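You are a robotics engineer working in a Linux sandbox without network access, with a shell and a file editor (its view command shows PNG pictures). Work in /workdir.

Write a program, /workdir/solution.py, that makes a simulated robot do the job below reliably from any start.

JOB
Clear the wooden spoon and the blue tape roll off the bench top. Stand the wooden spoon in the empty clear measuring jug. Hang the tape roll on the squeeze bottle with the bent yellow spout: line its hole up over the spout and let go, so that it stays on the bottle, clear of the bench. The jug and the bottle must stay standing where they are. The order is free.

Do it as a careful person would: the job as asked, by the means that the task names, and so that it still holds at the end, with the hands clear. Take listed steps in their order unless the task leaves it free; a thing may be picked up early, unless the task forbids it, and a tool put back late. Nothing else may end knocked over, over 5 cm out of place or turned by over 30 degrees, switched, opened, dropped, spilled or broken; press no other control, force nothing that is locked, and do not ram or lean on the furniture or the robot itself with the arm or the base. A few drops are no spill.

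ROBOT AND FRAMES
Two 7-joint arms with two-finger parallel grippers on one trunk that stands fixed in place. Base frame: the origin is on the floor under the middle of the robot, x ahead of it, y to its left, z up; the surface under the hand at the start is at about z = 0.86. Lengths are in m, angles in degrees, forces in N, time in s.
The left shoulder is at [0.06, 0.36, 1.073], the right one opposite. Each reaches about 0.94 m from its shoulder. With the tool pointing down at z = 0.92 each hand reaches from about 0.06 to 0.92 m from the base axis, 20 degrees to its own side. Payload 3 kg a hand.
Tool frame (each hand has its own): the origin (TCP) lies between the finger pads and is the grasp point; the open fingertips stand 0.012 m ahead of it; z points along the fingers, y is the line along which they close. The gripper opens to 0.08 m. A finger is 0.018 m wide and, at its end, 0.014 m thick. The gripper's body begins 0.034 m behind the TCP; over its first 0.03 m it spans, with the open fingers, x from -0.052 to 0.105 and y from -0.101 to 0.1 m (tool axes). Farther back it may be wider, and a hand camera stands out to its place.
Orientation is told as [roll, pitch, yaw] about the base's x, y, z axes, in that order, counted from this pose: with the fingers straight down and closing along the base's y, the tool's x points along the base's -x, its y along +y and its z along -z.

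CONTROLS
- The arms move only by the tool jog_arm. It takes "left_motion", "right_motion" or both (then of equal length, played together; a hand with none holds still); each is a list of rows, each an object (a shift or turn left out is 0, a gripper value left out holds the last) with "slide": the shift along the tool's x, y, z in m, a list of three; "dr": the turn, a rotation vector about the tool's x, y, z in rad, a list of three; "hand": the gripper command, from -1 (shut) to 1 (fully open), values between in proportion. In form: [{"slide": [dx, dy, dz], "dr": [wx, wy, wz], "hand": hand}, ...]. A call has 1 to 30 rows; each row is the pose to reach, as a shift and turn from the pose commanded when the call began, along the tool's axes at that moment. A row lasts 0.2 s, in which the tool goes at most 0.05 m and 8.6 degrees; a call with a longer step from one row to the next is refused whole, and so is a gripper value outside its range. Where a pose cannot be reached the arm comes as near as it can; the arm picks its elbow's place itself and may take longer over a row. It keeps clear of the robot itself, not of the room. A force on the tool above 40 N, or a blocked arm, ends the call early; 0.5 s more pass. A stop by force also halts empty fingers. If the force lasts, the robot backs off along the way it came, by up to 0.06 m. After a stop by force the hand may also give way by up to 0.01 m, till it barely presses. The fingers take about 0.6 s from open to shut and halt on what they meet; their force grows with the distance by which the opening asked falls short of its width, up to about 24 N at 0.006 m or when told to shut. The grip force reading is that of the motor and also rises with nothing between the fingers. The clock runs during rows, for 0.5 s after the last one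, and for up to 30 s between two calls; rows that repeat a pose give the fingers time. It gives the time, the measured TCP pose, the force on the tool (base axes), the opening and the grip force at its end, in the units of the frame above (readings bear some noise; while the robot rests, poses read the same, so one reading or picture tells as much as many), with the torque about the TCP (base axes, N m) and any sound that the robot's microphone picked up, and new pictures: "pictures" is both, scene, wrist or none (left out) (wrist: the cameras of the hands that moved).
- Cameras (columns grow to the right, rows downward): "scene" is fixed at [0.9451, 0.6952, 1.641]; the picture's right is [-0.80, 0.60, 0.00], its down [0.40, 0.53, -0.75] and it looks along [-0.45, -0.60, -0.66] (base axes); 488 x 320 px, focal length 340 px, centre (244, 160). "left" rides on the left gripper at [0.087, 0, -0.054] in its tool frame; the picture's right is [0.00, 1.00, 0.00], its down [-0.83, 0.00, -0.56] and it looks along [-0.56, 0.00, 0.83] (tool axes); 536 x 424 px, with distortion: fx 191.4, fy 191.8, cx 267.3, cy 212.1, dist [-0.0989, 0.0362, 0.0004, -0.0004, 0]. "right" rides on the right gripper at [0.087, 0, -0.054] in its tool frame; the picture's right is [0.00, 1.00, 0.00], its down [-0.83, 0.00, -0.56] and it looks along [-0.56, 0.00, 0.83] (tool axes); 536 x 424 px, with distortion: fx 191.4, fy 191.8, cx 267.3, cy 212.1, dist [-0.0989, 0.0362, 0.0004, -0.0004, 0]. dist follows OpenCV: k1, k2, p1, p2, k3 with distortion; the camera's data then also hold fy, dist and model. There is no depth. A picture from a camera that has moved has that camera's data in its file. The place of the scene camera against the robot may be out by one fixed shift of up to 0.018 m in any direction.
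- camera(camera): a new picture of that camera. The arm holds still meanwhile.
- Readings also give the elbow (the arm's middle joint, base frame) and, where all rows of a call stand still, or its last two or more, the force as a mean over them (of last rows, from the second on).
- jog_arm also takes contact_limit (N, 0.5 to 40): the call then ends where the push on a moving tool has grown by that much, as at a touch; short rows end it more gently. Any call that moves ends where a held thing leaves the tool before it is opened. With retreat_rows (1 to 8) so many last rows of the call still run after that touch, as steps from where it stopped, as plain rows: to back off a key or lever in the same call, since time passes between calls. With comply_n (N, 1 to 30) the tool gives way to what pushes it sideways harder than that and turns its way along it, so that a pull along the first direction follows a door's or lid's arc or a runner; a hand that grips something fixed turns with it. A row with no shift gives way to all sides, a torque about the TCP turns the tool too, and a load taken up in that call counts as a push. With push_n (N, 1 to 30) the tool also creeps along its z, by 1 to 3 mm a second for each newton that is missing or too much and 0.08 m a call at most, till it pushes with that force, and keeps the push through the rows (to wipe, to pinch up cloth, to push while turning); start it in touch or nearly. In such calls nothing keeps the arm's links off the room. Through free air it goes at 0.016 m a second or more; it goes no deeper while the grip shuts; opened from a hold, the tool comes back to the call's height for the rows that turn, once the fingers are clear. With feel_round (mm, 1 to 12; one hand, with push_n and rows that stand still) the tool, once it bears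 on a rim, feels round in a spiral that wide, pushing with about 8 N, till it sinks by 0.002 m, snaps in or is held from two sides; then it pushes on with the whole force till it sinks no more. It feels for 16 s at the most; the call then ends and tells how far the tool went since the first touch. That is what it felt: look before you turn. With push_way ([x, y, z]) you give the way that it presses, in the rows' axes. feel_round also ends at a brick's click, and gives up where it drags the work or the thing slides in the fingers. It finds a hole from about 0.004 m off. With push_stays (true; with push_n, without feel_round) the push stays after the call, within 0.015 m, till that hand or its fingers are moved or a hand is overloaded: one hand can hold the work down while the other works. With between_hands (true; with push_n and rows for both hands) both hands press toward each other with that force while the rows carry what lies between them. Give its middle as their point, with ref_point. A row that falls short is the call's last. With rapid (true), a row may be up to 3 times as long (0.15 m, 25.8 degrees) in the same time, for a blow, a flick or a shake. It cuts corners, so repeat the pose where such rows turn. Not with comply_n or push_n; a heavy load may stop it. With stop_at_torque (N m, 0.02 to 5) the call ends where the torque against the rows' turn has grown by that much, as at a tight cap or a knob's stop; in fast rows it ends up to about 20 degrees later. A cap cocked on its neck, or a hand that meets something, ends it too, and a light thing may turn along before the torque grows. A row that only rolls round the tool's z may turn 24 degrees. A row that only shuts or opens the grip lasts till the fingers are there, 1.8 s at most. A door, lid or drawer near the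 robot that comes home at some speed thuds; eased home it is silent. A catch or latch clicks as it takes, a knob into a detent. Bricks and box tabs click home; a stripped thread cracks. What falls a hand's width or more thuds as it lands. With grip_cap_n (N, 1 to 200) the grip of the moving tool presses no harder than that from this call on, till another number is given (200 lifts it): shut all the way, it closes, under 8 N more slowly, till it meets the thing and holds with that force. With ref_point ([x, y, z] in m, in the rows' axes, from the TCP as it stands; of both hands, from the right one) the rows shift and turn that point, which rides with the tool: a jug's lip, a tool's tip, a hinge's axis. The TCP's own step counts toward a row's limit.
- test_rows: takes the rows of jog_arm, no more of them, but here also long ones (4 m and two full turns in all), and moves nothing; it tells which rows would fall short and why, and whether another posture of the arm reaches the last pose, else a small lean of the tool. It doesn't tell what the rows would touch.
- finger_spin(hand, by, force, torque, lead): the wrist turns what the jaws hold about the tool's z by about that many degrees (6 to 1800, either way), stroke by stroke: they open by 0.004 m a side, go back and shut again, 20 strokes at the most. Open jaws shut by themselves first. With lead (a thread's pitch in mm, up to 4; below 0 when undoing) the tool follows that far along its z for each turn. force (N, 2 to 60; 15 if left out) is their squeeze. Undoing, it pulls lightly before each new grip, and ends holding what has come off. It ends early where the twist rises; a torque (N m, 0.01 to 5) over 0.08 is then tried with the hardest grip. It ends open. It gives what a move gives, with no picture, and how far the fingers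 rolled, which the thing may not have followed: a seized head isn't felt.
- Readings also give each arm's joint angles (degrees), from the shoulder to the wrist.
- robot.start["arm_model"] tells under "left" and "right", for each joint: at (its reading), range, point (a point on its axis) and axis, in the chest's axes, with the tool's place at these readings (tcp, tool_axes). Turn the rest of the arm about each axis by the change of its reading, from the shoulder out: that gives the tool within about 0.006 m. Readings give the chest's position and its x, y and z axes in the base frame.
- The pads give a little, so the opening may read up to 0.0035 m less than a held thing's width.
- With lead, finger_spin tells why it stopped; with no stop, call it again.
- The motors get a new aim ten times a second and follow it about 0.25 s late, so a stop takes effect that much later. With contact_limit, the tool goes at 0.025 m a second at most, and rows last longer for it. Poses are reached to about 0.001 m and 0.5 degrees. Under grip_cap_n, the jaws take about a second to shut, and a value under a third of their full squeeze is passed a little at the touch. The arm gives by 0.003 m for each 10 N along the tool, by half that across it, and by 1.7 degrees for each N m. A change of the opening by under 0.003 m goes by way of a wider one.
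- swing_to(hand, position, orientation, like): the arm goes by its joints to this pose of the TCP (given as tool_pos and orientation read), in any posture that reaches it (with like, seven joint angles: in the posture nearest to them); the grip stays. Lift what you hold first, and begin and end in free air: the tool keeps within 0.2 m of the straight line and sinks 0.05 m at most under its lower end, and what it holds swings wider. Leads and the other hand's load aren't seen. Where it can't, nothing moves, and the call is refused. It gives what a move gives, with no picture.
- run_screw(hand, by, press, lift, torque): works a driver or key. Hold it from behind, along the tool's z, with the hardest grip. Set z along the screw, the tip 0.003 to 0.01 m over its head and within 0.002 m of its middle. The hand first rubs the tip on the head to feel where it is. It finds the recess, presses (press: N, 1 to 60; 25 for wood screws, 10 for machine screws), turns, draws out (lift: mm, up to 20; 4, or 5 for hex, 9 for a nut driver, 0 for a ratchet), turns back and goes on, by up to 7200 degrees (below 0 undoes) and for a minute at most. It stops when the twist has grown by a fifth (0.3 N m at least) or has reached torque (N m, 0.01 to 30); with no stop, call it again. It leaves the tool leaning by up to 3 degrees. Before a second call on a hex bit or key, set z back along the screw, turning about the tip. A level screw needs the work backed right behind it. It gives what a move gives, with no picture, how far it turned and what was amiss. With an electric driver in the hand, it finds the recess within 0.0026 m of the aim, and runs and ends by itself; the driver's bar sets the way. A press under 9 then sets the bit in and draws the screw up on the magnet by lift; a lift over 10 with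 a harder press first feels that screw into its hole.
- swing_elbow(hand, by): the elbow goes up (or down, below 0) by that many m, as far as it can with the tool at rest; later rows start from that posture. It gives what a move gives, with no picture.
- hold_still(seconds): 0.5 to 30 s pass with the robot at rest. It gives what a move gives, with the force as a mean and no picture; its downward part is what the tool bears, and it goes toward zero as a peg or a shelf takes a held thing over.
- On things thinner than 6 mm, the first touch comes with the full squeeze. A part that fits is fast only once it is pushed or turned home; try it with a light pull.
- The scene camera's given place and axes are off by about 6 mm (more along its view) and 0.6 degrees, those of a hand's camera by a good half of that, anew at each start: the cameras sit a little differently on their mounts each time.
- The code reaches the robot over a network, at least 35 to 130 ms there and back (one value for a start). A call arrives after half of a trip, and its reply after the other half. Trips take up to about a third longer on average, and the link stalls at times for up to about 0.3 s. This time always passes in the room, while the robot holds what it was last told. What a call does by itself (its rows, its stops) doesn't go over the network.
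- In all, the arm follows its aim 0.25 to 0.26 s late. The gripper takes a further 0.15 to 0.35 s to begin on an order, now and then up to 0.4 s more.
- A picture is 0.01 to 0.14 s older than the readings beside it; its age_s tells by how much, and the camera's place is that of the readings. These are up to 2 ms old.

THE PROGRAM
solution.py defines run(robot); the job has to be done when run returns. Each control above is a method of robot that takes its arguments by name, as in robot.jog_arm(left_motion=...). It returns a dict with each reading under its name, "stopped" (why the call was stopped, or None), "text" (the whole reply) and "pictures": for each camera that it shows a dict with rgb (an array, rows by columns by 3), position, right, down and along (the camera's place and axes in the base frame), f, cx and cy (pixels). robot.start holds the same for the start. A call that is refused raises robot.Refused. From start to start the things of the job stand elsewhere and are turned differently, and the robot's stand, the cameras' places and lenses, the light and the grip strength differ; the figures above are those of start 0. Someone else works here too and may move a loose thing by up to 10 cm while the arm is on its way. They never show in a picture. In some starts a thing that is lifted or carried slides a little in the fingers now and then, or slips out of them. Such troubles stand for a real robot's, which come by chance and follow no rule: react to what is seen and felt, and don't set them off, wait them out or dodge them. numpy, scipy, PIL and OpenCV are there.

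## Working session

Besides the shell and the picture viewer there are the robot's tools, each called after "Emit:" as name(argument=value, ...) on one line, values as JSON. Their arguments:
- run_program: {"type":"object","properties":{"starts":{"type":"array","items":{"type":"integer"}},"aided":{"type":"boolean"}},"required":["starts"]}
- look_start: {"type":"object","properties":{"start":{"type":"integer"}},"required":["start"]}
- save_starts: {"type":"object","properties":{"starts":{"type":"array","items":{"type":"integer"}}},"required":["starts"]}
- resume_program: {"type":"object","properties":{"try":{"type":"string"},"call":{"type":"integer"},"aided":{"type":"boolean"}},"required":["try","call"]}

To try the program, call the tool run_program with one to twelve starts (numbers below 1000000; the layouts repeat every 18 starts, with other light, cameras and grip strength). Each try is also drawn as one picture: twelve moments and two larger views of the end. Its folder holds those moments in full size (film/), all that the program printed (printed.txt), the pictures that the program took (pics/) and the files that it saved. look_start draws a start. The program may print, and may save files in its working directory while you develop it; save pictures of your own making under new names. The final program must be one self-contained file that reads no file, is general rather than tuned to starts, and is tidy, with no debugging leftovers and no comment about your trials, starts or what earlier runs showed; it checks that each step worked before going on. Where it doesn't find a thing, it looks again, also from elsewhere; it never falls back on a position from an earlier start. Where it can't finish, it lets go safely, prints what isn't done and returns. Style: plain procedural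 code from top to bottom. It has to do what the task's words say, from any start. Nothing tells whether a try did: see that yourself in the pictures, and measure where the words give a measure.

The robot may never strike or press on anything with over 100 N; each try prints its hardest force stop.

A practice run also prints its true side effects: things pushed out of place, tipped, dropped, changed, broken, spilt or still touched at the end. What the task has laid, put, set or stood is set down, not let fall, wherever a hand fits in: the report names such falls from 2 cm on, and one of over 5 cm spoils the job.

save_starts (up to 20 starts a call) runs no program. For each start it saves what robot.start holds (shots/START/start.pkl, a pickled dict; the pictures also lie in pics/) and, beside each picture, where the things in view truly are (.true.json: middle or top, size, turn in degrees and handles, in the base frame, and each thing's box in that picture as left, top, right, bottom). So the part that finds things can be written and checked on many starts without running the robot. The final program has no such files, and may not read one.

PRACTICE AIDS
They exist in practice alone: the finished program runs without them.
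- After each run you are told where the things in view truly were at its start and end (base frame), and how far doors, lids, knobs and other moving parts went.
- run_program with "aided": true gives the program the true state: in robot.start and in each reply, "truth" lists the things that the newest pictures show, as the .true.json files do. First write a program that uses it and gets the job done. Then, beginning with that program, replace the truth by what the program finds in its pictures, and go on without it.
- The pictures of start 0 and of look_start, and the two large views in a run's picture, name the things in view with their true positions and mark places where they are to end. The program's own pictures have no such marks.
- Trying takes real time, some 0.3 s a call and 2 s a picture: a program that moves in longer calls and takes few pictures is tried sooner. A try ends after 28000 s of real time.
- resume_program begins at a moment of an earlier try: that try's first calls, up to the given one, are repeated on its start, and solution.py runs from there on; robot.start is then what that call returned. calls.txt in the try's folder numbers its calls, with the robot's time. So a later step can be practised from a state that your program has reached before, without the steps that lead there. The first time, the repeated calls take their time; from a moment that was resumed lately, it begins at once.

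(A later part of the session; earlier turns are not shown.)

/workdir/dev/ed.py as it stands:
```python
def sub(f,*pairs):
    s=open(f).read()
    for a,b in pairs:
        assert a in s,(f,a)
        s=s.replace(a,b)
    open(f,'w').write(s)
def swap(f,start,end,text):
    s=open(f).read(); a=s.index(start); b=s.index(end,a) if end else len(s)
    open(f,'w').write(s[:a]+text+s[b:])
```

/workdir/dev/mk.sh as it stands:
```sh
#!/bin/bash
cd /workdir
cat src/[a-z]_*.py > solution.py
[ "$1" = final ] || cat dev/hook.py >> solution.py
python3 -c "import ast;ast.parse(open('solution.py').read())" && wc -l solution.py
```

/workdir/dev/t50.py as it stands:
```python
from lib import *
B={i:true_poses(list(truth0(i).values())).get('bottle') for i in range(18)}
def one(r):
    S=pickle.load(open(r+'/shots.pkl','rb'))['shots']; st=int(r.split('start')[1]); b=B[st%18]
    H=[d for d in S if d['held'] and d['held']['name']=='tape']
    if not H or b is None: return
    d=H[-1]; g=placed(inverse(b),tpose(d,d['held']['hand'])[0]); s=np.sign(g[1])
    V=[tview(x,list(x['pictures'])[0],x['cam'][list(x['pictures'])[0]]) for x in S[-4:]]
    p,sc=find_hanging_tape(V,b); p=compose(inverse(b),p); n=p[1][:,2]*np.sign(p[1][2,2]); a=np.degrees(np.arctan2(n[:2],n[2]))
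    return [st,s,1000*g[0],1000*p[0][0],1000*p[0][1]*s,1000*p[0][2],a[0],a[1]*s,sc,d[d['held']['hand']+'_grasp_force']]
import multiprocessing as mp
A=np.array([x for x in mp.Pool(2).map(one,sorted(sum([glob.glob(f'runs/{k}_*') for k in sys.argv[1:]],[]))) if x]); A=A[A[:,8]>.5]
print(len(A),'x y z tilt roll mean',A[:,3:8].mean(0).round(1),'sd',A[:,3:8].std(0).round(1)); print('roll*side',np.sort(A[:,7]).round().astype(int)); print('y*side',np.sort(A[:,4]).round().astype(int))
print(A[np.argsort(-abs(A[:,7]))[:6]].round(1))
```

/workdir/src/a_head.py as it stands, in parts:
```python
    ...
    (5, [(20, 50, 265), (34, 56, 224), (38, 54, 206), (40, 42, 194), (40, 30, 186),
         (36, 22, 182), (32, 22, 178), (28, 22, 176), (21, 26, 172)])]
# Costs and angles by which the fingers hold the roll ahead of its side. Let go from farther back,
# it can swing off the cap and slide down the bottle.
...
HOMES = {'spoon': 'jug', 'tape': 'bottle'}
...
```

```bash
cd /workdir && cat src/c_arm.py src/d_move.py
```

```text
# ---------------------------------------------------------------- the arm's model

def arm_model(start, hand):
    """Joint points and axes of one arm in the base frame, at the joint angles 'at'."""
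    model = start['arm_model'][hand]
    chest = np.array(start['chest position']), np.array(start['chest axes']).T
    axes = np.array(model['axis']) @ chest[1].T
    tool = Rotation.from_matrix(chest[1] @ np.array(model['tool_axes']).T).as_matrix()
    return {'hand': hand, 'at': np.array(model['at']), 'range': np.array(model['range']).T,
            'points': placed(chest, model['point']), 'axes': axes / np.linalg.norm(axes, axis=1, keepdims=True),
            'tool': (placed(chest, model['tcp']), tool)}


def arm_frames(arm, joints):
    """Joint points, joint axes and tool poses for rows of joint angles."""
    angles = np.radians(joints - arm['at'])
    shift, spin = np.zeros((len(joints), 3)), np.tile(np.eye(3), (len(joints), 1, 1))
    points, axes = [], []
    for point, axis, angle in zip(arm['points'], arm['axes'], angles.T):
        points.append(shift + spin @ point)
        axes.append(spin @ axis)
        spin = spin @ turn_by(np.outer(angle, axis))
        shift = points[-1] - spin @ point
    return np.stack(points, 1), np.stack(axes, 1), (shift + spin @ arm['tool'][0], spin @ arm['tool'][1])


def solve_arm(arm, seeds, targets, rounds):
    """Joint angles near the seeds that bring the tool to the targets, and by how much they miss."""
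    low, high = arm['range'] + [[JOINT_MARGIN], [-JOINT_MARGIN]]
    low[3] = STRAIGHTEST_ELBOW
    joints = np.array(seeds, float)
    for left in range(rounds, -1, -1):
        points, axes, tool = arm_frames(arm, joints)
        error = np.hstack([targets[0] - tool[0], 0.2 * rotation_vector(targets[1] @ tool[1].transpose(0, 2, 1))])
        miss = np.linalg.norm(error, axis=1)
        if not left or miss.max() < 1e-4:
            return joints, miss
        effect = np.concatenate([np.cross(axes, tool[0][:, None] - points), 0.2 * axes], 2)
        wish = (effect @ error[..., None])[..., 0]
        effect[((joints <= low) & (wish < 0)) | ((joints >= high) & (wish > 0))] = 0
        damping = (1e-4 + 0.02 * miss)[:, None, None] * np.eye(6)
        step = (effect @ np.linalg.solve(effect.transpose(0, 2, 1) @ effect + damping, error[..., None]))[..., 0]
        step = np.degrees(step) / np.maximum(1, np.abs(step).max(1, keepdims=True) / 0.4)
        joints = np.clip(joints + step, low, high)


def first_guesses(arm, places):
    """Three elbow-up postures facing each place, with the wrist rolled differently."""
    toward = places - arm['points'][0]
    joints = np.tile(ELBOW_UP, (3, len(places), 1))
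    joints[..., 0] = heading(toward.T) * arm['axes'][0, 2]
    joints[..., 6] = arm['range'][:, 6].mean() + np.array([[-110], [0], [110]])
    return joints.reshape(-1, 7)


# ---------------------------------------------------------------- keeping clear

def balls(points, radius):
    points = np.reshape(points, (-1, 3))
    return np.column_stack([points, np.broadcast_to(radius, len(points))])


def box_balls(low, high, radius):
    sides = [np.linspace(a + radius, b - radius, 1 + int(np.ceil((b - a - 2 * radius) / (1.9 * radius) - 1e-6)))
             for a, b in zip(low, high)]
    return balls(list(itertools.product(*sides)), radius)


def hand_balls():
    """The gripper's body, its camera and the wrist, as balls in the tool frame."""
    return np.vstack([box_balls((-0.022, -0.103, -0.075), (0.022, 0.103, -0.034), 0.0125),
                      box_balls((-0.028, -0.103, -0.125), (0.028, 0.103, -0.069), 0.028),
                      box_balls((-0.054, -0.021, -0.091), (-0.024, 0.021, -0.044), 0.015),
                      box_balls((0.03, -0.021, -0.091), (0.109, 0.021, -0.047), 0.015),
                      balls([[0, y, -0.13] for y in (-0.065, 0.065)], 0.028),
                      balls([[0, 0, z] for z in (-0.145, -0.2, -0.24)], 0.055)])


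def thing_balls(name, pose):
    if name == 'spoon':
        bowl = [[x, y, 0.002] for x in (0.087, 0.107, 0.127) for y in (-0.013, 0.013)] + [[0.14, 0, 0.002]]
        shape = [balls(np.outer(np.linspace(-0.144, 0.066, 15), [1, 0, 0]), 0.006), balls(bowl, 0.009)]
    elif name == 'tape':
        shape = [balls(circle(0.049, 0, 20), 0.011)]
    elif name == 'jug':
        handle = [[-0.086, 0, z] for z in (0.035, 0.055, 0.075, 0.096)] + [[-0.068, 0, 0.096]]
        shape = [balls(circle(0.05, RIM_HEIGHT - 0.007, 24), 0.008), balls([0, 0, 0.055], 0.05),
                 balls(handle, 0.011), balls([0.063, 0, 0.1], 0.011)]
    else:
        spout = np.array([np.interp(np.arange(0, 7.1, 0.5), range(len(SPOUT)), column) for column in SPOUT.T]).T
        shape = [balls([[0, 0, z] for z in (0.03, 0.055, 0.08, 0.106)], 0.037), balls([0, 0, 0.145], 0.0215),
                 balls(circle(0.0155, 0.159, 10), 0.007), balls(np.insert(spout[:, :2], 1, 0, axis=1), spout[:, 2])]
    shape = np.vstack(shape)
    return balls(placed(pose, shape[:, :3]), shape[:, 3])


def finger_balls(width):
    return np.array([[0, side * (width / 2 + y), z, radius]
                     for side in (-1, 1) for y, z, radius in ((0.007, 0.003, 0.009), (0.015, -0.021, 0.013))])


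def load_balls(job, hand):
    """The fingers and what they hold, as balls in the tool frame."""
    fingers, held = finger_balls(opening(job, hand)), job['held']
    return np.vstack([fingers, thing_balls(held['name'], held['pose'])]) if held else fingers


def arm_balls(arm, joints, carried):
    """Centres (a row for each posture) and radii of the balls that cover forearm, hand and load."""
    points, axes, tool = arm_frames(arm, joints)
    forearm = np.sign((arm['points'][3] - arm['points'][4]) @ arm['axes'][4]) * axes[:, 4]
    on_forearm = points[:, None, 4] + FOREARM[:, :1] * forearm[:, None] - FOREARM[:, 1:2] * axes[:, None, 5]
    on_tool = np.vstack([hand_balls(), carried])
    centres = tool[0][:, None] + on_tool[:, :3] @ tool[1].transpose(0, 2, 1)
    return np.concatenate([on_forearm, centres], 1), np.append(FOREARM[:, 2], on_tool[:, 3])


def signed_distance(solid):
    return CLUTTER_CELL * (ndimage.distance_transform_edt(~solid) - ndimage.distance_transform_edt(solid))


def map_clutter(views, things):
    """Two grids of distances over the bench, from whatever is on it besides the things of the job.

    The first is from the places that look black from every side, and so are solid. The second is
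    from the whole space above any covered part of the bench, which may or may not be; a hole in
    the bench, which shows the colour of wood or floor in the shade, counts but has no height.
    """
    sides = [np.arange(*ends, CLUTTER_CELL) for ends in (WORK_AREA[:2], WORK_AREA[2:], (BENCH, BENCH + 0.3))]
    points = np.stack(np.meshgrid(*sides, indexing='ij'), -1)
    seen, hole, solid, covered = 0, 0, True, True
    for view in views:
        pixels = project(view, points)
        shown = sample(view['valid'], pixels) > 0.9
        seen = seen + shown
        solid = solid & ~(shown & (sample(view['black'], pixels) < 0.5))
        hole = hole + (shown[..., :1] & (sample(view['hole'], pixels[:, :, :1]) > 0.5))
        covered = covered & ~(shown[..., :1] & (sample(view['plain'], pixels[:, :, :1]) > 0.5))
    for name, pose in things.items():
        for x, y, _, radius in np.vstack([balls(pose[0], 0.053), thing_balls(name, pose)]):
            seen *= np.linalg.norm(points[:, :, :1, :2] - [x, y], axis=-1) > radius + 0.015
    heights = sides[2] - BENCH
    covered = ndimage.binary_opening(covered & (seen[..., :1] > 0), np.ones((3, 3, 1)))
    covered = ndimage.binary_closing(covered, np.ones((5, 5, 1)))
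    hole = ndimage.binary_dilation(ndimage.binary_opening(hole > 1, np.ones((3, 3, 1))), np.ones((5, 5, 1)))
    tops = np.where(ndimage.binary_opening(covered & ~hole, np.ones((3, 3, 1))), CLUTTER_HEIGHT, CLUTTER_CELL / 2)
    solid &= seen > 2
    solid &= ndimage.binary_propagation(solid & (heights < 0.03), mask=ndimage.binary_dilation(solid, iterations=2))
    solid[0, 0, 0] = True
    return signed_distance(solid), signed_distance(solid | (covered & (heights < tops)))


def clutter_room(job, points):
    cells = np.moveaxis(points - [WORK_AREA[0], WORK_AREA[2], BENCH], -1, 0) / CLUTTER_CELL
    return np.array([ndimage.map_coordinates(grid, cells, order=1, mode='nearest') for grid in job['clutter']])


def gaps(centres, radii, solids):
    """For rows of balls, how far each ball is from the nearest of some others."""
    return np.array([(cdist(row, solids[:, :3]) - solids[:, 3]).min(1) for row in centres]) - radii


def crowding(job, hand, joints, carried, taken=None, goal=None):
    """For each posture, a cost for coming near anything but the thing taken, and the least gap."""
    other = 'left' if hand == 'right' else 'right'
    centres, radii = arm_balls(job['arms'][other], joint_angles(job, other)[None], np.zeros((0, 4)))
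    solids = [balls(centres[0], radii + 0.03)[radii > 0.025]]
    solids += [thing_balls(name, pose) for name, pose in job['things'].items() if name not in (taken, goal)]
    centres, radii = arm_balls(job['arms'][hand], joints, carried)
    gap = gaps(centres, radii, np.vstack(solids))
    # Hand and wrist keep a wider berth, except from the goal, which is watched from close by.
    body_gap = gap[:, :len(radii) - len(carried)] - 0.005
    if goal:
        gap = np.minimum(gap, gaps(centres, radii, thing_balls(goal, job['things'][goal])))
    black, doubtful = clutter_room(job, centres) - radii
    doubtful = np.maximum(doubtful, 0)
    above = centres[..., 2] - BENCH - radii
    # Wrist and forearm, the large balls, feel no touch and so count twice near doubtful places.
    rooms = [(gap, 0.04, 3), (body_gap, 0.017, 15), (above, 0.015, 3), (black, 0.025, 6), (doubtful, 0.025, 6),
             (doubtful[:, radii > 0.03], 0.035, 4)]
    cost = 0.0
    for room, margin, weight in rooms:
        lack = np.maximum(1 - room / margin, 0)
        cost = cost + weight * (lack.max(1) ** 2 + 5 * (lack ** 2).mean(1))
    return cost, np.minimum(gap.min(1), body_gap.min(1))


def best_path(job, hand, paths, costs, carried, taken=None, goal=None):
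    """Of equally long lists of tool poses: the cheapest one's cost, its number and its first posture."""
    arm = job['arms'][hand]
    joints = first_guesses(arm, np.array([path[0][0] for path in paths]))
    numbers = np.tile(np.arange(len(paths)), 3)
    postures = np.zeros((len(numbers), 0, 7))
    for step in range(len(paths[0])):
        joints, miss = solve_arm(arm, joints, stacked([paths[n][step] for n in numbers]), 12 if step else 40)
        postures = np.concatenate([postures, joints[:, None]], 1)[miss < 0.001]
        joints, numbers = joints[miss < 0.001], numbers[miss < 0.001]
        if not len(numbers):
            return np.inf, None, None
    cost, gap = crowding(job, hand, postures.reshape(-1, 7), carried, taken, goal)
    cost = np.where(gap > 0, cost, np.inf).reshape(len(numbers), -1).max(1) + np.asarray(costs)[numbers]
    slack = np.minimum(postures - arm['range'][0], arm['range'][1] - postures)
    slack[..., 3] = np.minimum(slack[..., 3], postures[..., 3] - STRAIGHTEST_ELBOW + 10)
    slack[..., 5] = np.minimum(slack[..., 5], MOST_FOLDED_WRIST - postures[..., 5])
    cost += 3 * (np.maximum(1 - slack / 30, 0) ** 2).max(1).sum(1)
    cost += (np.abs(postures[..., [2, 4]]).max(1) ** 2).sum(1) / 100 ** 2
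    cost += np.abs(postures[:, 0] - joint_angles(job, hand)).max(1) / 400
    best = np.argmin(cost)
    return cost[best], numbers[best], postures[best, 0]


def is_passable(job, hand, path, taken, goal=None):
    """Whether the arm can go along the tool poses from its present posture and meet no other thing."""
    joints = joint_angles(job, hand)[None]
    for pose in path:
        joints, miss = solve_arm(job['arms'][hand], joints, stacked([pose]), 20)
        if miss[0] > 0.002 or crowding(job, hand, joints, np.zeros((0, 4)), taken, goal)[1][0] < -0.003:
            return False
    return True


def carrying_cost(job, hand, joints):
    """For each posture, a cost for holding the load high, out over the bench's edge or over clutter."""
    held = job['held']
    if not held:
        return np.zeros(len(joints))
    places, spins = arm_frames(job['arms'][hand], joints)[2]
    x, y, z = (places + spins @ held['pose'][0]).T
    nearest = min(pose[0][0] for pose in (held['lay'], *job['things'].values()))
    room = clutter_room(job, np.column_stack([x, y, np.full(len(z), BENCH)]))[1]
    return z - BENCH + 10 * np.maximum(nearest + 0.02 - x, 0) + 10 * np.maximum(0.05 - room, 0)


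def best_crossing(job, hand, goal):
    """Postures that lead from the present one to the goal, and how crowded each of them is."""
    arm = job['arms'][hand]
    ends = []
    for joints in (joint_angles(job, hand), goal):
        place, spin = (part[0] for part in arm_frames(arm, joints[None])[2])
        inward = (arm['points'][0] - place) * [1, 1, 0]
        lifts = [(place + up * UP + back * inward, spin) for up in (0.07, 0.15, 0.25) for back in (0, 0.12)]
        raised = solve_arm(arm, np.tile(joints, (len(lifts), 1)), stacked(lifts), 15)[0]
        ends.append([np.linspace(joints, via, 5) for via in [joints, *raised]])
    routes = np.array([np.vstack([out, np.linspace(out[-1], into[-1], 16)[1:-1], into[::-1]])
                       for out in ends[0] for into in ends[1]])
    cost, gap = crowding(job, hand, routes.reshape(-1, 7), load_balls(job, hand))
    cost = (cost + 100 * (gap < 0.002)).reshape(len(routes), -1)
    toll = 0.05 + cost + carrying_cost(job, hand, routes.reshape(-1, 7)).reshape(len(routes), -1)
    steps = np.abs(np.diff(routes, axis=1)).max(2)
    best = np.argmin((steps * (toll[:, 1:] + toll[:, :-1])).sum(1))
    return routes[best], cost[best]


def viewing_posture(job, hand, posture, name):
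    """A posture near the given one from which the camera sees a thing past the fingers' load."""
    arm, view = job['arms'][hand], job['held']['view']
    place, spin = (part[0] for part in arm_frames(arm, posture[None])[2])
    shifts = np.vstack([circle(reach, 0.02, 12) for reach in (0.07, 0.11, 0.15)])
    changes = list(itertools.product(shifts, np.outer([0, 0.4, 0.8], np.cross(spin[:, 2], -UP))))
    poses = [(place + shift, turn_by(righting) @ spin) for shift, righting in changes]
    joints = solve_arm(arm, np.tile(posture, (len(poses), 1)), stacked(poses), 20)[0]
    points = thing_balls(name, job['things'][name])[:, :3]
    room = np.minimum(ndimage.distance_transform_edt(np.pad(view['valid'][20:-20, 20:-20], 20)) / 30, 1)
    shown = [sample(room, project(view, placed(inverse(tool), points))).mean()
             for tool in zip(*arm_frames(arm, joints)[2])]
    cost = crowding(job, hand, joints, load_balls(job, hand))[0] + 3 * carrying_cost(job, hand, joints)
    return joints[np.argmax(shown - 0.1 * cost - np.linalg.norm(changes, axis=2) @ [0.5, 0.15])]


# ---------------------------------------------------------------- moving and looking

class Setback(Exception):
    """A step did not work; the hand backs out and the job goes on from what is then seen."""


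class Impasse(Exception):
    """As things stand there is no way to go on with a thing."""


def tool_pose(job, hand):
    return np.array(job['now'][hand + '_tool_pos']), turn('xyz', job['now'][hand + '_orientation']) @ TOOL_DOWN


def joint_angles(job, hand):
    return np.array(job['now'][hand + '_joint angles'])


def opening(job, hand):
    return job['now'][hand + '_gripper_width']


def jog(job, hand, rows, **options):
    job['now'] = job['robot'].jog_arm(**{hand + '_motion': rows}, **options)


def set_opening(job, hand, width):
    jog(job, hand, [{'hand': width / 0.04 - 1}] * 2)


def as_rows(start, poses):
    steps = [compose(inverse(start), pose) for pose in poses]
    return [{'slide': place.tolist(), 'dr': rotation_vector(spin).tolist()} for place, spin in steps]


def follow(job, hand, poses, pace, slack=0.005, **options):
    """Move the tool through the poses, by at most pace metres a row, easing in and out."""
    poses = [tool_pose(job, hand), *poses]
    lengths = [max(far, angle / 170, 1e-6) / pace for far, angle in map(apart, poses, poses[1:])]
    marks = np.append(0, np.cumsum(lengths))
    places, spins = stacked(poses)
    spins = Slerp(marks, Rotation.from_matrix(spins))
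    cuts = np.linspace(0, marks[-1], int(marks[-1] / 24) + 2)
    for begin, end in zip(cuts, cuts[1:]):
        count = int(end - begin) + 3
        speeds = np.minimum(np.minimum(np.arange(1, count + 1), np.arange(count, 0, -1)), 3)
        at = np.minimum(begin + (end - begin) * np.cumsum(speeds) / speeds.sum(), end)
        way = zip(np.array([np.interp(at, marks, column) for column in places.T]).T, spins(at).as_matrix())
        rows = as_rows(tool_pose(job, hand), way)
        jog(job, hand, rows + rows[-1:], **options)
        check_hold(job)
        if job['now']['stopped']:
            break
    far, angle = apart(tool_pose(job, hand), poses[-1])
    if far > slack + 0.02 * apart(poses[0], poses[-1])[0] or angle > 3:
        raise Setback(f'the {hand} hand ended {far:.3f} m and {angle:.0f} degrees short of its aim')


def check_hold(job):
    held = job['held']
    if held and opening(job, held['hand']) < LEAST_WIDTH[held['name']]:
        job['held'], job['surveyed'] = None, False
        raise Setback(f"the {held['name']} is not in the fingers")


def travel(job, hand, goal):
    """Take the arm to a posture by the clearest way, and feel along where even that is tight."""
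    route, cost = best_crossing(job, hand, goal)
    poses = list(zip(*arm_frames(job['arms'][hand], route)[2]))
    for tight, steps in itertools.groupby(range(1, len(route)), lambda step: cost[step] > TIGHT):
        if tight:
            follow(job, hand, [poses[step] for step in steps], 0.005, contact_limit=6)
        else:
            follow(job, hand, [poses[step] for step in steps], 0.03 if job['held'] else 0.042)


def settle_elbow(job, hand, posture):
    """The arm places its elbow itself; put it where the plan has found room for it."""
    if np.abs(joint_angles(job, hand) - posture).max() > 12:
        job['now'] = job['robot'].swing_to(hand=hand, position=job['now'][hand + '_tool_pos'],
                                           orientation=job['now'][hand + '_orientation'], like=posture.tolist())
        check_hold(job)


def travel_near(job, hand, pose):
    """Take the tool to a pose in free air, or as near to it as the arm reaches."""
    arm = job['arms'][hand]
    if apart(tool_pose(job, hand), pose)[0] > 0.02:
        travel(job, hand, solve_arm(arm, first_guesses(arm, pose[0][None])[1:2], stacked([pose]), 40)[0][0])


def park(job, hand):
    travel_near(job, hand, (PARKED * [1, HANDS[hand], 1], TOOL_DOWN))


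def wrist_view(job, hand, reply):
    """The wrist picture of a reply as a view, with its camera placed in the tool frame."""
    tool = tool_pose(job, hand)
    view = moved_view(make_view(reply['pictures'][hand]), inverse(tool))
    return {**view, 'hand': hand, 'tool': tool, 'opening': opening(job, hand)}


def take_view(job, hand):
    return wrist_view(job, hand, job['robot'].camera(camera=hand))


def corrected(job, view):
    """The view from where its camera truly sits, without the gripper."""
    view = {**view, 'position': view['position'] + job['camera_error'][view['hand']], 'valid': view['valid'].copy()}
    blank(view, gripper_shapes(view['opening']))
    return view


def in_base_frame(view):
    return moved_view(view, view['tool'])


def look(job, hand):
    """A new wrist view in the base frame; a held thing is measured in the fingers and blanked."""
    view = corrected(job, take_view(job, hand))
    held = job['held']
    if held:
        pose, score = fit_held(view, held['name'], held['pose'])
        if score > SURE[held['name']]:
            held['pose'] = pose
        elif score < SURE[held['name']] / 2:
            job['surveyed'] = False
            raise Setback(f"the {held['name']} does not show in the fingers")
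        blank(view, held_shapes(held['name'], held['pose']))
        held['view'] = view
    return in_base_frame(view)
```

```bash
cd /workdir && cp -r src src_bak_g && python3 - <<'E'
exec(open('dev/ed.py').read())
sub('src/a_head.py',("""         (36, 22, 182), (32, 22, 178), (28, 22, 176), (21, 26, 172)])]
""","""         (36, 22, 182), (32, 22, 178), (28, 22, 176), (21, 26, 172)]),
    (7.5, [(0, 25, 265), (0, 25, 235), (0, 25, 222), (0, 25, 210), (0, 25, 200),
           (0, 28, 192), (0, 30, 186), (0, 31, 182), (0, 31.5, 178)])]
"""))
E
bash dev/mk.sh && cat >> solution.py <<'E'
THREADINGS=THREADINGS[3:]; HOMES={'tape':'bottle'}
E
tail -3 solution.py
```

```text
1416 solution.py
        _pk.dump({'start':dict(robot.start),'shots':_SH},open('shots.pkl','wb')); open('all.txt','w').write('\n'.join(_ALL)+'\n'); open('log.txt','w').write('\n'.join(_LOG)+'\n')
        builtins.print('\n'.join(_SHORT))
THREADINGS=THREADINGS[3:]; HOMES={'tape':'bottle'}
```

Emit:
run_program(starts=[3078,3079,3080,3081,3083,3085,3086,3088,3090,3092], aided=true)

```text
start 3078: the program ran to its end; ended at 115 s after 52 calls; force stops 0; side effects: none; picture: runs/051_start3078/film.png
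truly, at the start (base frame, m): wooden spoon middle [0.586, -0.191, 0.868], turned 11.0 degrees; cloudy jug top [0.621, -0.419, 0.864], turned -107.0 degrees; masking tape roll middle [0.638, 0.416, 0.869], turned -83.0 degrees; wash bottle middle [0.575, 0.171, 0.965], turned 80.0 degrees; cloudy measuring jug middle [0.625, -0.406, 0.915], turned -107.0 degrees
truly, at the end (base frame, m): wooden spoon middle [0.586, -0.191, 0.868], turned 11.0 degrees; masking tape roll middle [0.574, 0.169, 1.004], turned -165.0 degrees; wash bottle middle [0.575, 0.171, 0.965], turned 80.0 degrees
truly, parts that move: upright clamp handle slides from 0 (shut) to -43 (open) mm: 0 at the start, 0 to 0 on the way, 0 at the end; upright clamp screw turns from 0 (shut) to 3700 (open) degrees: 7.3 at the start, 7.3 to 7.3 on the way, 7.3 at the end; upright clamp pad slides from -58 (shut) to 42 (open) mm: 0.1 at the start, 0.1 to 0.1 on the way, 0.1 at the end; dispenser trigger turns from 0 (shut) to 8 (open) degrees: -0 at the start, -0 to -0 on the way, -0 at the end; upper belt switch turns from -50 (shut) to 50 (open) degrees: 0 at the start, 0 to 0 on the way, 0 at the end; lower belt switch turns from -50 (shut) to 50 (open) degrees: 0 at the start, 0 to 0 on the way, 0 at the end; belt speed switch turns from -45 (shut) to 45 (open) degrees: -45 at the start, -45 to -45 on the way, -45 at the end
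Done: the tape is at the bottle. @52

start 3079: the program ran to its end; ended at 268 s after 111 calls; force stops 0; side effects: none; picture: runs/051_start3079/film.png
truly, at the start (base frame, m): wooden spoon middle [0.783, -0.043, 0.868], turned -97.0 degrees; cloudy jug top [0.607, -0.212, 0.864], turned 15.0 degrees; masking tape roll middle [0.611, 0.215, 0.869], turned -138.0 degrees; wash bottle middle [0.779, 0.188, 0.965], turned -121.0 degrees; cloudy measuring jug middle [0.594, -0.215, 0.915], turned 15.0 degrees; upright clamp handle middle [0.957, 0.019, 1.062], slid to 0.0 (shut 0.0, open -0.043)
truly, at the end (base frame, m): wooden spoon middle [0.783, -0.043, 0.868], turned -97.0 degrees; masking tape roll middle [0.779, 0.188, 1.004], turned 129.0 degrees; wash bottle middle [0.779, 0.188, 0.965], turned -121.0 degrees
truly, parts that move: upright clamp handle slides from 0 (shut) to -43 (open) mm: 0 at the start, 0 to 0 on the way, 0 at the end; upright clamp screw turns from 0 (shut) to 3700 (open) degrees: 7.3 at the start, 7.3 to 7.3 on the way, 7.3 at the end; upper belt switch turns from -50 (shut) to 50 (open) degrees: 0 at the start, 0 to 0 on the way, 0 at the end; lower belt switch turns from -50 (shut) to 50 (open) degrees: 0 at the start, 0 to 0 on the way, 0 at the end; belt speed switch turns from -45 (shut) to 45 (open) degrees: -45 at the start, -45 to -45 on the way, -45 at the end; upright clamp pad slides from -58 (shut) to 42 (open) mm: 0.1 at the start, 0.1 to 0.1 on the way, 0.1 at the end
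Setback: the tape is not in the fingers @23
Setback: the tape is not in the fingers @45
Setback: the tape has shifted in the fingers @81
Done: the tape is at the bottle. @111

start 3080: the program ran to its end; ended at 114 s after 51 calls; force stops 0; side effects: none; picture: runs/051_start3080/film.png
truly, at the start (base frame, m): wooden spoon middle [0.49, -0.005, 0.868], turned -75.0 degrees; cloudy jug top [0.5, -0.417, 0.864], turned -17.0 degrees; masking tape roll middle [0.534, 0.344, 0.869], turned 104.0 degrees; wash bottle middle [0.641, 0.177, 0.965], turned -95.0 degrees; upright clamp handle middle [0.807, 0.069, 1.062], slid to 0.0 (shut 0.0, open -0.043); cloudy measuring jug middle [0.487, -0.413, 0.915], turned -17.0 degrees
truly, at the end (base frame, m): wooden spoon middle [0.49, -0.005, 0.868], turned -75.0 degrees; cloudy jug top [0.5, -0.417, 0.864], turned -17.0 degrees; masking tape roll middle [0.645, 0.178, 1.004], turned 15.0 degrees; wash bottle middle [0.641, 0.177, 0.965], turned -95.0 degrees; cloudy measuring jug middle [0.487, -0.413, 0.915], turned -17.0 degrees
truly, parts that move: upright clamp handle slides from 0 (shut) to -43 (open) mm: 0 at the start, 0 to 0 on the way, 0 at the end; upright clamp screw turns from 0 (shut) to 3700 (open) degrees: 7.3 at the start, 7.3 to 7.3 on the way, 7.3 at the end; upright clamp pad slides from -58 (shut) to 42 (open) mm: 0.1 at the start, 0.1 to 0.1 on the way, 0.1 at the end; dispenser trigger turns from 0 (shut) to 8 (open) degrees: -0 at the start, -0 to -0 on the way, -0 at the end; upper belt switch turns from -50 (shut) to 50 (open) degrees: 0 at the start, 0 to 0 on the way, 0 at the end; lower belt switch turns from -50 (shut) to 50 (open) degrees: 0 at the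 start, 0 to 0 on the way, 0 at the end; belt speed switch turns from -45 (shut) to 45 (open) degrees: -45 at the start, -45 to -45 on the way, -45 at the end
Done: the tape is at the bottle. @51

start 3081: the program ran to its end; ended at 113 s after 52 calls; force stops 0; side effects: none; picture: runs/051_start3081/film.png
truly, at the start (base frame, m): wooden spoon middle [0.636, -0.007, 0.868], turned -17.0 degrees; masking tape roll middle [0.693, 0.394, 0.869], turned -100.0 degrees; wash bottle middle [0.65, 0.164, 0.965], turned -67.0 degrees
truly, at the end (base frame, m): wooden spoon middle [0.636, -0.007, 0.868], turned -17.0 degrees; masking tape roll middle [0.65, 0.166, 1.004], turned 173.0 degrees; wash bottle middle [0.65, 0.164, 0.965], turned -67.0 degrees
truly, parts that move: upright clamp handle slides from 0 (shut) to -43 (open) mm: 0 at the start, 0 to 0 on the way, 0 at the end; upright clamp screw turns from 0 (shut) to 3700 (open) degrees: 7.3 at the start, 7.3 to 7.3 on the way, 7.3 at the end; upright clamp pad slides from -58 (shut) to 42 (open) mm: 0.1 at the start, 0.1 to 0.1 on the way, 0.1 at the end; dispenser trigger turns from 0 (shut) to 8 (open) degrees: -0 at the start, -0 to -0 on the way, -0 at the end; upper belt switch turns from -50 (shut) to 50 (open) degrees: 0 at the start, 0 to 0 on the way, 0 at the end; lower belt switch turns from -50 (shut) to 50 (open) degrees: 0 at the start, 0 to 0 on the way, 0 at the end; belt speed switch turns from -45 (shut) to 45 (open) degrees: -45 at the start, -45 to -45 on the way, -45 at the end
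Done: the tape is at the bottle. @52

start 3083: the program ran to its end; ended at 223 s after 94 calls; force stops 0; side effects: none; picture: runs/051_start3083/film.png
truly, at the start (base frame, m): wooden spoon middle [0.732, -0.047, 0.868], turned -91.0 degrees; cloudy jug top [0.575, -0.185, 0.864], turned 20.0 degrees; masking tape roll middle [0.743, 0.331, 0.869], turned -23.0 degrees; wash bottle middle [0.592, 0.005, 0.965], turned -108.0 degrees; cloudy measuring jug middle [0.563, -0.19, 0.915], turned 20.0 degrees; upright clamp handle middle [0.907, 0.019, 1.062], slid to 0.0 (shut 0.0, open -0.043)
truly, at the end (base frame, m): wooden spoon middle [0.732, -0.047, 0.868], turned -91.0 degrees; masking tape roll middle [0.591, 0.007, 1.004], turned -5.0 degrees; wash bottle middle [0.592, 0.005, 0.965], turned -108.0 degrees
truly, parts that move: upright clamp handle slides from 0 (shut) to -43 (open) mm: 0 at the start, 0 to 0 on the way, 0 at the end; upright clamp screw turns from 0 (shut) to 3700 (open) degrees: 7.3 at the start, 7.3 to 7.3 on the way, 7.3 at the end; upright clamp pad slides from -58 (shut) to 42 (open) mm: 0.1 at the start, 0.1 to 0.1 on the way, 0.1 at the end; dispenser trigger turns from 0 (shut) to 8 (open) degrees: -0 at the start, -0 to -0 on the way, -0 at the end; upper belt switch turns from -50 (shut) to 50 (open) degrees: 0 at the start, 0 to 0 on the way, 0 at the end; lower belt switch turns from -50 (shut) to 50 (open) degrees: 0 at the start, 0 to 0 on the way, 0 at the end; belt speed switch turns from -45 (shut) to 45 (open) degrees: -45 at the start, -45 to -45 on the way, -45 at the end
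Setback: the tape has been moved @19
Setback: the tape is not in the fingers @41
Done: the tape is at the bottle. @94

start 3085: the program ran to its end; ended at 112 s after 51 calls; force stops 0; side effects: none; picture: runs/051_start3085/film.png
truly, at the start (base frame, m): wooden spoon middle [0.589, 0.099, 0.868], turned 113.0 degrees; cloudy jug top [0.751, -0.391, 0.864], turned 113.0 degrees; masking tape roll middle [0.862, 0.377, 0.869], turned -140.0 degrees; wash bottle middle [0.753, 0.163, 0.965], turned -179.0 degrees; cloudy measuring jug middle [0.756, -0.403, 0.915], turned 113.0 degrees
truly, at the end (base frame, m): wooden spoon middle [0.589, 0.099, 0.868], turned 113.0 degrees; cloudy jug top [0.751, -0.391, 0.864], turned 113.0 degrees; masking tape roll middle [0.755, 0.161, 1.004], turned 115.0 degrees; wash bottle middle [0.753, 0.163, 0.965], turned -179.0 degrees
truly, parts that move: upright clamp handle slides from 0 (shut) to -43 (open) mm: 0 at the start, 0 to 0 on the way, 0 at the end; upright clamp screw turns from 0 (shut) to 3700 (open) degrees: 7.3 at the start, 7.3 to 7.3 on the way, 7.3 at the end; upper belt switch turns from -50 (shut) to 50 (open) degrees: 0 at the start, 0 to 0 on the way, 0 at the end; lower belt switch turns from -50 (shut) to 50 (open) degrees: 0 at the start, 0 to 0 on the way, 0 at the end; belt speed switch turns from -45 (shut) to 45 (open) degrees: -45 at the start, -45 to -45 on the way, -45 at the end; upright clamp pad slides from -58 (shut) to 42 (open) mm: 0.1 at the start, 0.1 to 0.1 on the way, 0.1 at the end
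Done: the tape is at the bottle. @51

start 3086: the program ran to its end; ended at 117 s after 53 calls; force stops 0; side effects: none; picture: runs/051_start3086/film.png
truly, at the start (base frame, m): wooden spoon middle [0.558, 0.012, 0.868], turned -89.0 degrees; cloudy jug top [0.585, -0.247, 0.864], turned 3.0 degrees; masking tape roll middle [0.72, 0.443, 0.869], turned -150.0 degrees; wash bottle middle [0.532, 0.226, 0.965], turned -168.0 degrees; cloudy measuring jug middle [0.572, -0.248, 0.915], turned 3.0 degrees
truly, at the end (base frame, m): wooden spoon middle [0.558, 0.012, 0.868], turned -89.0 degrees; masking tape roll middle [0.532, 0.227, 1.004], turned 143.0 degrees; wash bottle middle [0.531, 0.225, 0.965], turned -168.0 degrees
truly, parts that move: upright clamp handle slides from 0 (shut) to -43 (open) mm: 0 at the start, 0 to 0 on the way, 0 at the end; upright clamp screw turns from 0 (shut) to 3700 (open) degrees: 7.3 at the start, 7.3 to 7.3 on the way, 7.3 at the end; upright clamp pad slides from -58 (shut) to 42 (open) mm: 0.1 at the start, 0.1 to 0.1 on the way, 0.1 at the end; dispenser trigger turns from 0 (shut) to 8 (open) degrees: -0 at the start, -0 to -0 on the way, -0 at the end; upper belt switch turns from -50 (shut) to 50 (open) degrees: 0 at the start, 0 to 0 on the way, 0 at the end; lower belt switch turns from -50 (shut) to 50 (open) degrees: 0 at the start, 0 to 0 on the way, 0 at the end; belt speed switch turns from -45 (shut) to 45 (open) degrees: -45 at the start, -45 to -45 on the way, -45 at the end
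Done: the tape is at the bottle. @53

start 3088: the program ran to its end; ended at 113 s after 52 calls; force stops 0; side effects: none; picture: runs/051_start3088/film.png
truly, at the start (base frame, m): wooden spoon middle [0.601, 0.088, 0.868], turned -41.0 degrees; cloudy jug top [0.699, -0.253, 0.864], turned 79.0 degrees; masking tape roll middle [0.755, 0.367, 0.869], turned 148.0 degrees; wash bottle middle [0.78, 0.199, 0.965], turned -90.0 degrees; cloudy measuring jug middle [0.697, -0.266, 0.915], turned 79.0 degrees
truly, at the end (base frame, m): wooden spoon middle [0.601, 0.088, 0.868], turned -41.0 degrees; cloudy jug top [0.699, -0.253, 0.864], turned 79.0 degrees; masking tape roll middle [0.782, 0.201, 1.004], turned 140.0 degrees; wash bottle middle [0.78, 0.199, 0.965], turned -90.0 degrees
truly, parts that move: upright clamp handle slides from 0 (shut) to -43 (open) mm: 0 at the start, 0 to 0 on the way, 0 at the end; upright clamp screw turns from 0 (shut) to 3700 (open) degrees: 7.3 at the start, 7.3 to 7.3 on the way, 7.3 at the end; upper belt switch turns from -50 (shut) to 50 (open) degrees: 0 at the start, 0 to 0 on the way, 0 at the end; lower belt switch turns from -50 (shut) to 50 (open) degrees: 0 at the start, 0 to 0 on the way, 0 at the end; belt speed switch turns from -45 (shut) to 45 (open) degrees: -45 at the start, -45 to -45 on the way, -45 at the end; upright clamp pad slides from -58 (shut) to 42 (open) mm: 0.1 at the start, 0.1 to 0.1 on the way, 0.1 at the end
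Done: the tape is at the bottle. @52

start 3090: the program ran to its end; ended at 291 s after 118 calls; force stops 0; side effects: tape roll was dropped, not set down; picture: runs/051_start3090/film.png
truly, at the start (base frame, m): wooden spoon middle [0.648, -0.013, 0.868], turned -51.0 degrees; cloudy jug top [0.518, -0.356, 0.864], turned 155.0 degrees; masking tape roll middle [0.697, 0.393, 0.869], turned 9.0 degrees; wash bottle middle [0.557, 0.195, 0.965], turned 54.0 degrees; cloudy measuring jug middle [0.53, -0.362, 0.915], turned 155.0 degrees; upright clamp handle middle [0.907, 0.019, 1.062], slid to 0.0 (shut 0.0, open -0.043)
truly, at the end (base frame, m): wooden spoon middle [0.648, -0.013, 0.868], turned -51.0 degrees; masking tape roll middle [0.566, 0.206, 0.869], turned 93.0 degrees; wash bottle middle [0.557, 0.195, 0.965], turned 54.0 degrees
truly, parts that move: upright clamp handle slides from 0 (shut) to -43 (open) mm: 0 at the start, 0 to 0 on the way, 0 at the end; upright clamp screw turns from 0 (shut) to 3700 (open) degrees: 7.3 at the start, 7.3 to 7.3 on the way, 7.3 at the end; upright clamp pad slides from -58 (shut) to 42 (open) mm: 0.1 at the start, 0.1 to 0.1 on the way, 0.1 at the end; dispenser trigger turns from 0 (shut) to 8 (open) degrees: -0 at the start, -0 to -0 on the way, -0 at the end; upper belt switch turns from -50 (shut) to 50 (open) degrees: 0 at the start, 0 to 0 on the way, 0 at the end; lower belt switch turns from -50 (shut) to 50 (open) degrees: 0 at the start, 0 to 0 on the way, 0 at the end; belt speed switch turns from -45 (shut) to 45 (open) degrees: -45 at the start, -45 to -45 on the way, -45 at the end
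Setback: the tape is not in the fingers @24
Setback: the tape has been moved @44
Setback: the tape is not in the fingers @66
Impasse: no hand can get at the tape @118
Impasse: no hand can get at the tape @118
Not done: the tape is not seen at the bottle. @118

start 3092: the program ran to its end; ended at 107 s after 51 calls; force stops 0; side effects: tape roll was dropped, not set down; picture: runs/051_start3092/film.png
truly, at the start (base frame, m): wooden spoon middle [0.536, -0.118, 0.868], turned 136.0 degrees; cloudy jug top [0.583, -0.375, 0.864], turned -34.0 degrees; masking tape roll middle [0.673, 0.208, 0.869], turned -7.0 degrees; wash bottle middle [0.521, 0.346, 0.965], turned -45.0 degrees; cloudy measuring jug middle [0.572, -0.368, 0.915], turned -34.0 degrees; upright clamp handle middle [0.857, 0.069, 1.062], slid to 0.0 (shut 0.0, open -0.043)
truly, at the end (base frame, m): wooden spoon middle [0.536, -0.118, 0.868], turned 136.0 degrees; cloudy jug top [0.583, -0.375, 0.864], turned -34.0 degrees; masking tape roll middle [0.531, 0.335, 0.869], turned -36.0 degrees; wash bottle middle [0.521, 0.346, 0.965], turned -45.0 degrees
truly, parts that move: upright clamp handle slides from 0 (shut) to -43 (open) mm: 0 at the start, 0 to 0 on the way, 0 at the end; upright clamp screw turns from 0 (shut) to 3700 (open) degrees: 7.3 at the start, 7.3 to 7.3 on the way, 7.3 at the end; upright clamp pad slides from -58 (shut) to 42 (open) mm: 0.1 at the start, 0.1 to 0.1 on the way, 0.1 at the end; dispenser trigger turns from 0 (shut) to 8 (open) degrees: -0 at the start, -0 to -0 on the way, -0 at the end; upper belt switch turns from -50 (shut) to 50 (open) degrees: 0 at the start, 0 to 0 on the way, 0 at the end; lower belt switch turns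 from -50 (shut) to 50 (open) degrees: 0 at the start, 0 to 0 on the way, 0 at the end; belt speed switch turns from -45 (shut) to 45 (open) degrees: -45 at the start, -45 to -45 on the way, -45 at the end; middle clamp screw turns from 0 (shut) to 3700 (open) degrees: 7.3 at the start, 7.3 to 7.3 on the way, 7.3 at the end
Impasse: no hand can get at the tape @51
Impasse: no hand can get at the tape @51
Not done: the tape is not seen at the bottle. @51
```

```bash
cd /workdir && cat dev/t49.py; OMP_NUM_THREADS=1 python3 dev/t49.py 051; OMP_NUM_THREADS=1 python3 dev/t50.py 051; cat runs/051_start3092/log.txt | tail -32; tail -25 runs/051_start3092/all.txt
```

```text
from lib import *
import re
B={i:true_poses(list(truth0(i).values())).get('bottle') for i in range(18)}
for r in sorted(sum([glob.glob(f'runs/{k}_*') for k in sys.argv[1:]],[])):
    S=pickle.load(open(r+'/shots.pkl','rb'))['shots']; st=int(r.split('start')[1]); b=B[st%18]
    H=[d for d in S if d['held'] and d['held']['name']=='tape']
    if not H or b is None: continue
    d=H[-1]; h=d['held']['hand']; L=[l for l in open(r+'/all.txt') if int(l.split()[0])>d['n']]
    m=re.findall(r'\[([^\]]*)\]',L[0]); T=np.array(eval(m[0])),turn('xyz',eval(m[1]))@TOOL_DOWN
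    p=compose(inverse(b),compose(T,d['held']['pose'])); n=p[1][:,2]*np.sign(p[1][2,2]); g=placed(inverse(b),T[0]); e=compose(inverse(b),d['things']['bottle'])
    print(r[5:],'c',(1000*p[0]).round(1),'tilt %.1f roll %.1f'%tuple(np.degrees(np.arctan2(n[:2],n[2]))),'tcp',(1000*g).round(),'toolz',(b[1].T@T[1][:,2]).round(2),'berr',(1000*e[0][:2]).round(1))
051_start3078 c [ 31.7   0.1 177.2] tilt 0.2 roll 0.2 tcp [ 54. -42. 186.] toolz [ 0.3   0.18 -0.94] berr [ 0.3 -0. ]
051_start3079 c [ 31.4   0.5 179.1] tilt -0.1 roll -0.2 tcp [ 65.  36. 189.] toolz [ 0.23 -0.27 -0.93] berr [-0.5  0.8]
051_start3080 c [ 34.3  -0.9 178.6] tilt 0.2 roll 0.0 tcp [ 57.  41. 187.] toolz [ 0.23 -0.13 -0.96] berr [ 3.1 -0.4]
051_start3081 c [ 31.7   0.1 178.6] tilt 0.2 roll 0.1 tcp [ 55.  42. 188.] toolz [ 0.23 -0.15 -0.96] berr [1.1 0. ]
051_start3083 c [ 33.   -0.2 178.1] tilt 0.1 roll -0.1 tcp [ 56.  42. 186.] toolz [ 0.3  -0.19 -0.94] berr [1.9 0.4]
051_start3085 c [ 33.6  -1.9 177.6] tilt 0.2 roll 0.2 tcp [ 58.  40. 187.] toolz [ 0.18 -0.14 -0.97] berr [ 1.8 -0.6]
051_start3086 c [ 33.   -0.7 178.5] tilt 0.2 roll 0.1 tcp [ 56.  43. 187.] toolz [ 0.29 -0.18 -0.94] berr [ 1.1 -0.5]
051_start3088 c [ 30.7   0.3 177. ] tilt -0.0 roll -0.1 tcp [ 54.  43. 185.] toolz [ 0.3  -0.17 -0.94] berr [-0.1  0.4]
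051_start3090 c [ 34.1   0.2 177.7] tilt -0.1 roll -0.3 tcp [ 55. -43. 186.] toolz [ 0.25  0.14 -0.96] berr [3.1 0.9]
051_start3092 c [ 32.9   0.8 177.6] tilt 0.1 roll 0.4 tcp [ 55. -42. 187.] toolz [ 0.27  0.16 -0.95] berr [ 2.6 -0.1]
8 x y z tilt roll mean [ 16.3   0.2 144.4  45.5  -0.4] sd [1.3 1.7 1.6 1.5 5.9]
roll*side [-10  -6  -5  -2   2   4   5   9]
y*side [-2 -2 -1  0  1  1  2  3]
[[3080.     1.    57.    16.8   -1.5  144.2   45.4   -9.9    0.6   36.9]
 [3086.     1.    56.2   14.5    2.   144.4   45.8    8.5    0.8   27.5]
 [3088.     1.    55.7   17.8   -2.2  148.1   42.3   -6.3    0.5   27.1]
 [3083.     1.    56.3   17.3    3.   142.2   45.9    5.     0.9   36.7]
 [3085.     1.    57.2   16.6   -1.3  144.1   46.8   -4.6    0.6   34.8]
 [3078.    -1.    55.6   17.2    1.   143.2   45.8    4.2    0.7   29.5]]
  locate jug [ 0.581 -0.375  0.86 ] 0.52
  locate bottle [0.529 0.336 0.86 ] 0.57
  locate spoon [ 0.533 -0.117  0.866] 0.77
  locate tape [0.671 0.208 0.869] 0.89
plan tape cost 11.4 ('left', 'style', 2, 'path', 13, [1.0, 27.0, 7.0, 94.0, 5.0, 77.0, 22.0]) t 30.8
  refit 17 tape s0.95 [ 1.1 -0.1] 0.0 err [-1  0  0]
  refit 19 tape s0.93 [ 0.2 -0.1] 0.0 err [-1 -1  0]
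  held tape s1.02 [ -0.9 -48.2   9.3] turn [0.5 1.1 0.2] w 0.0217 err [0 0 0]
place 0 [  1.  -5.  -3. 112.  -6.  90. -16.]
  held tape s0.99 [ -0.3 -47.7   9.4] turn [-0.7 -0.  -0.3] w 0.0217 err [-2  0  0]
  refit 25 bottle s0.57 [0.4 1.6] 1.1 err [-2  2 -1]
place 0 [  0.  -5.  -3. 112.  -5.  91. -16.]
  held tape s0.98 [ -0.5 -48.    9.4] turn [-0.  -0.1 -0. ] w 0.0216 err [-1  0  0]
  held tape s0.98 [ -0.4 -48.2   9.3] turn [ 0.1 -0.   0. ] w 0.0216 err [-1  0  0]
  refit 29 bottle s0.31 [ 0.8 -2.4] -2.1 err [-1  0 -1]
  held tape s0.98 [ -0.6 -48.    9.4] turn [0.1 0.3 0. ] w 0.0216 err [-1  0  0]
  refit 31 bottle s0.38 [ 1.5 -2.6] -2.2 err [ 0 -1  0]
  held tape s0.98 [ -0.4 -48.1   9.6] turn [0.1 0.1 0. ] w 0.0216 err [-1  0  0]
  held tape s0.96 [ -0.4 -48.    9.5] turn [-0.1 -0.  -0. ] w 0.0216 err [-1  1  0]
  locate jug [ 0.581 -0.374  0.86 ] 0.52
  locate bottle [0.53  0.336 0.86 ] 0.55
  locate spoon [ 0.533 -0.117  0.866] 0.78
  locate tape [0.529 0.336 0.869] 0.63 0.19
plan tape cost inf None t 106.9
>> Impasse: no hand can get at the tape
plan tape cost inf None t 106.9
>> Impasse: no hand can get at the tape
>> Not done: the tape is not seen at the bottle.
14 t30.8 r 12 [0.3485, -0.6193, 1.2688] [0.1, 0.1, 0.0] F[-0.4, 0.5, 0.0] w0.0802 g0.0 0
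15 t40.8 l 2 [0.3501, 0.6192, 1.27] [-0.2, 0.0, 0.1] F[1.1, 0.9, -1.1] w0.0501 g0.1 0
16 t45.1 l 18 [0.6565, 0.2537, 0.9656] [0.3, 19.9, 15.0] F[-0.2, 0.3, -0.5] w0.0501 g0.1 0
18 t48.8 l 15 [0.6604, 0.2532, 0.9072] [0.1, 20.4, 14.9] F[0.2, 0.6, 0.2] w0.0501 g0.1 0
20 t52.2 l 13 [0.6599, 0.2527, 0.8783] [-0.2, 19.7, 14.8] F[0.1, 0.8, -0.9] w0.0501 g0.1 0
21 t53.7 l 2 [0.6598, 0.2527, 0.8784] [-0.2, 19.6, 14.9] F[0.5, 0.2, 0.4] w0.0217 g37.9 0
22 t56.1 l 9 [0.6595, 0.2542, 0.9682] [-0.3, 20.0, 14.8] F[-0.2, 0.7, -1.2] w0.0217 g37.6 0
24 t59.6 l 11 [0.5835, 0.3022, 1.1548] [0.6, 19.2, -14.8] F[-0.9, -0.2, -1.1] w0.0217 g38.0 0
26 t62.5 l 7 [0.5243, 0.4007, 1.1324] [-0.3, 18.9, -14.2] F[-1.1, 0.1, -1.3] w0.0216 g38.6 0
28 t65.6 l 10 [0.5256, 0.4016, 1.1048] [0.1, 19.2, -14.0] F[-0.2, -0.4, -1.6] w0.0216 g38.0 0
30 t68.7 l 9 [0.5255, 0.4003, 1.0776] [-0.2, 18.9, -14.1] F[-0.2, 0.0, -1.1] w0.0216 g38.4 0
32 t71.7 l 8 [0.5232, 0.4047, 1.0551] [-0.2, 18.9, -14.1] F[-0.3, 0.2, -1.4] w0.0216 g37.5 0
34 t73.8 l 5 [0.5214, 0.4055, 1.0486] [-0.2, 18.9, -14.1] F[-1.0, -0.8, -0.9] w0.0216 g38.4 0
36 t75.8 l 4 [0.5221, 0.404, 1.0471] [0.3, 18.5, -14.0] F[-0.3, -0.3, -1.6] w0.0216 g37.7 0
37 t77.1 l 2 [0.5221, 0.4041, 1.0473] [0.3, 18.5, -13.9] F[-0.1, 0.4, 0.1] w0.0313 g0.0 0
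38 t79.5 l 9 [0.5401, 0.4001, 1.1035] [-0.1, 18.8, -14.1] F[-0.1, -0.1, 0.2] w0.0313 g0.0 0
39 t82.6 l 12 [0.3493, 0.6215, 1.2686] [0.0, 0.1, 0.1] F[-0.1, 0.9, 0.1] w0.0313 g0.1 0
40 t84.3 l 2 [0.3492, 0.6215, 1.2685] [0.0, 0.1, 0.1] F[0.2, -0.2, 0.9] w0.0794 g0.0 0
41 t85.3 r 2 [0.3489, -0.6193, 1.2686] [0.1, 0.1, 0.0] F[0.3, -0.3, 0.4] w0.0802 g0.0 0
42 t89.8 l 19 [0.6506, 0.0996, 1.2069] [-0.2, 14.8, 0.0] F[-0.7, 0.3, -0.4] w0.0794 g0.0 0
44 t92.9 l 12 [0.6502, 0.4398, 1.2042] [0.2, 15.2, 0.0] F[-0.1, 0.0, -0.1] w0.0794 g0.1 0
46 t96.1 l 12 [0.3495, 0.6196, 1.2723] [-0.2, 0.2, 0.0] F[-0.2, 0.6, 0.1] w0.0794 g0.0 0
47 t100.5 r 19 [0.6524, -0.0993, 1.2056] [-0.2, 14.7, -0.5] F[-0.5, 0.2, 0.9] w0.0802 g0.1 0
49 t103.7 r 12 [0.6527, -0.4422, 1.2039] [0.1, 14.9, 0.5] F[-0.6, -0.2, 0.4] w0.0802 g0.1 0
51 t106.9 r 12 [0.3481, -0.6174, 1.2711] [0.2, 0.4, -0.3] F[0.3, -0.1, 0.4] w0.0802 g0.1 0
```

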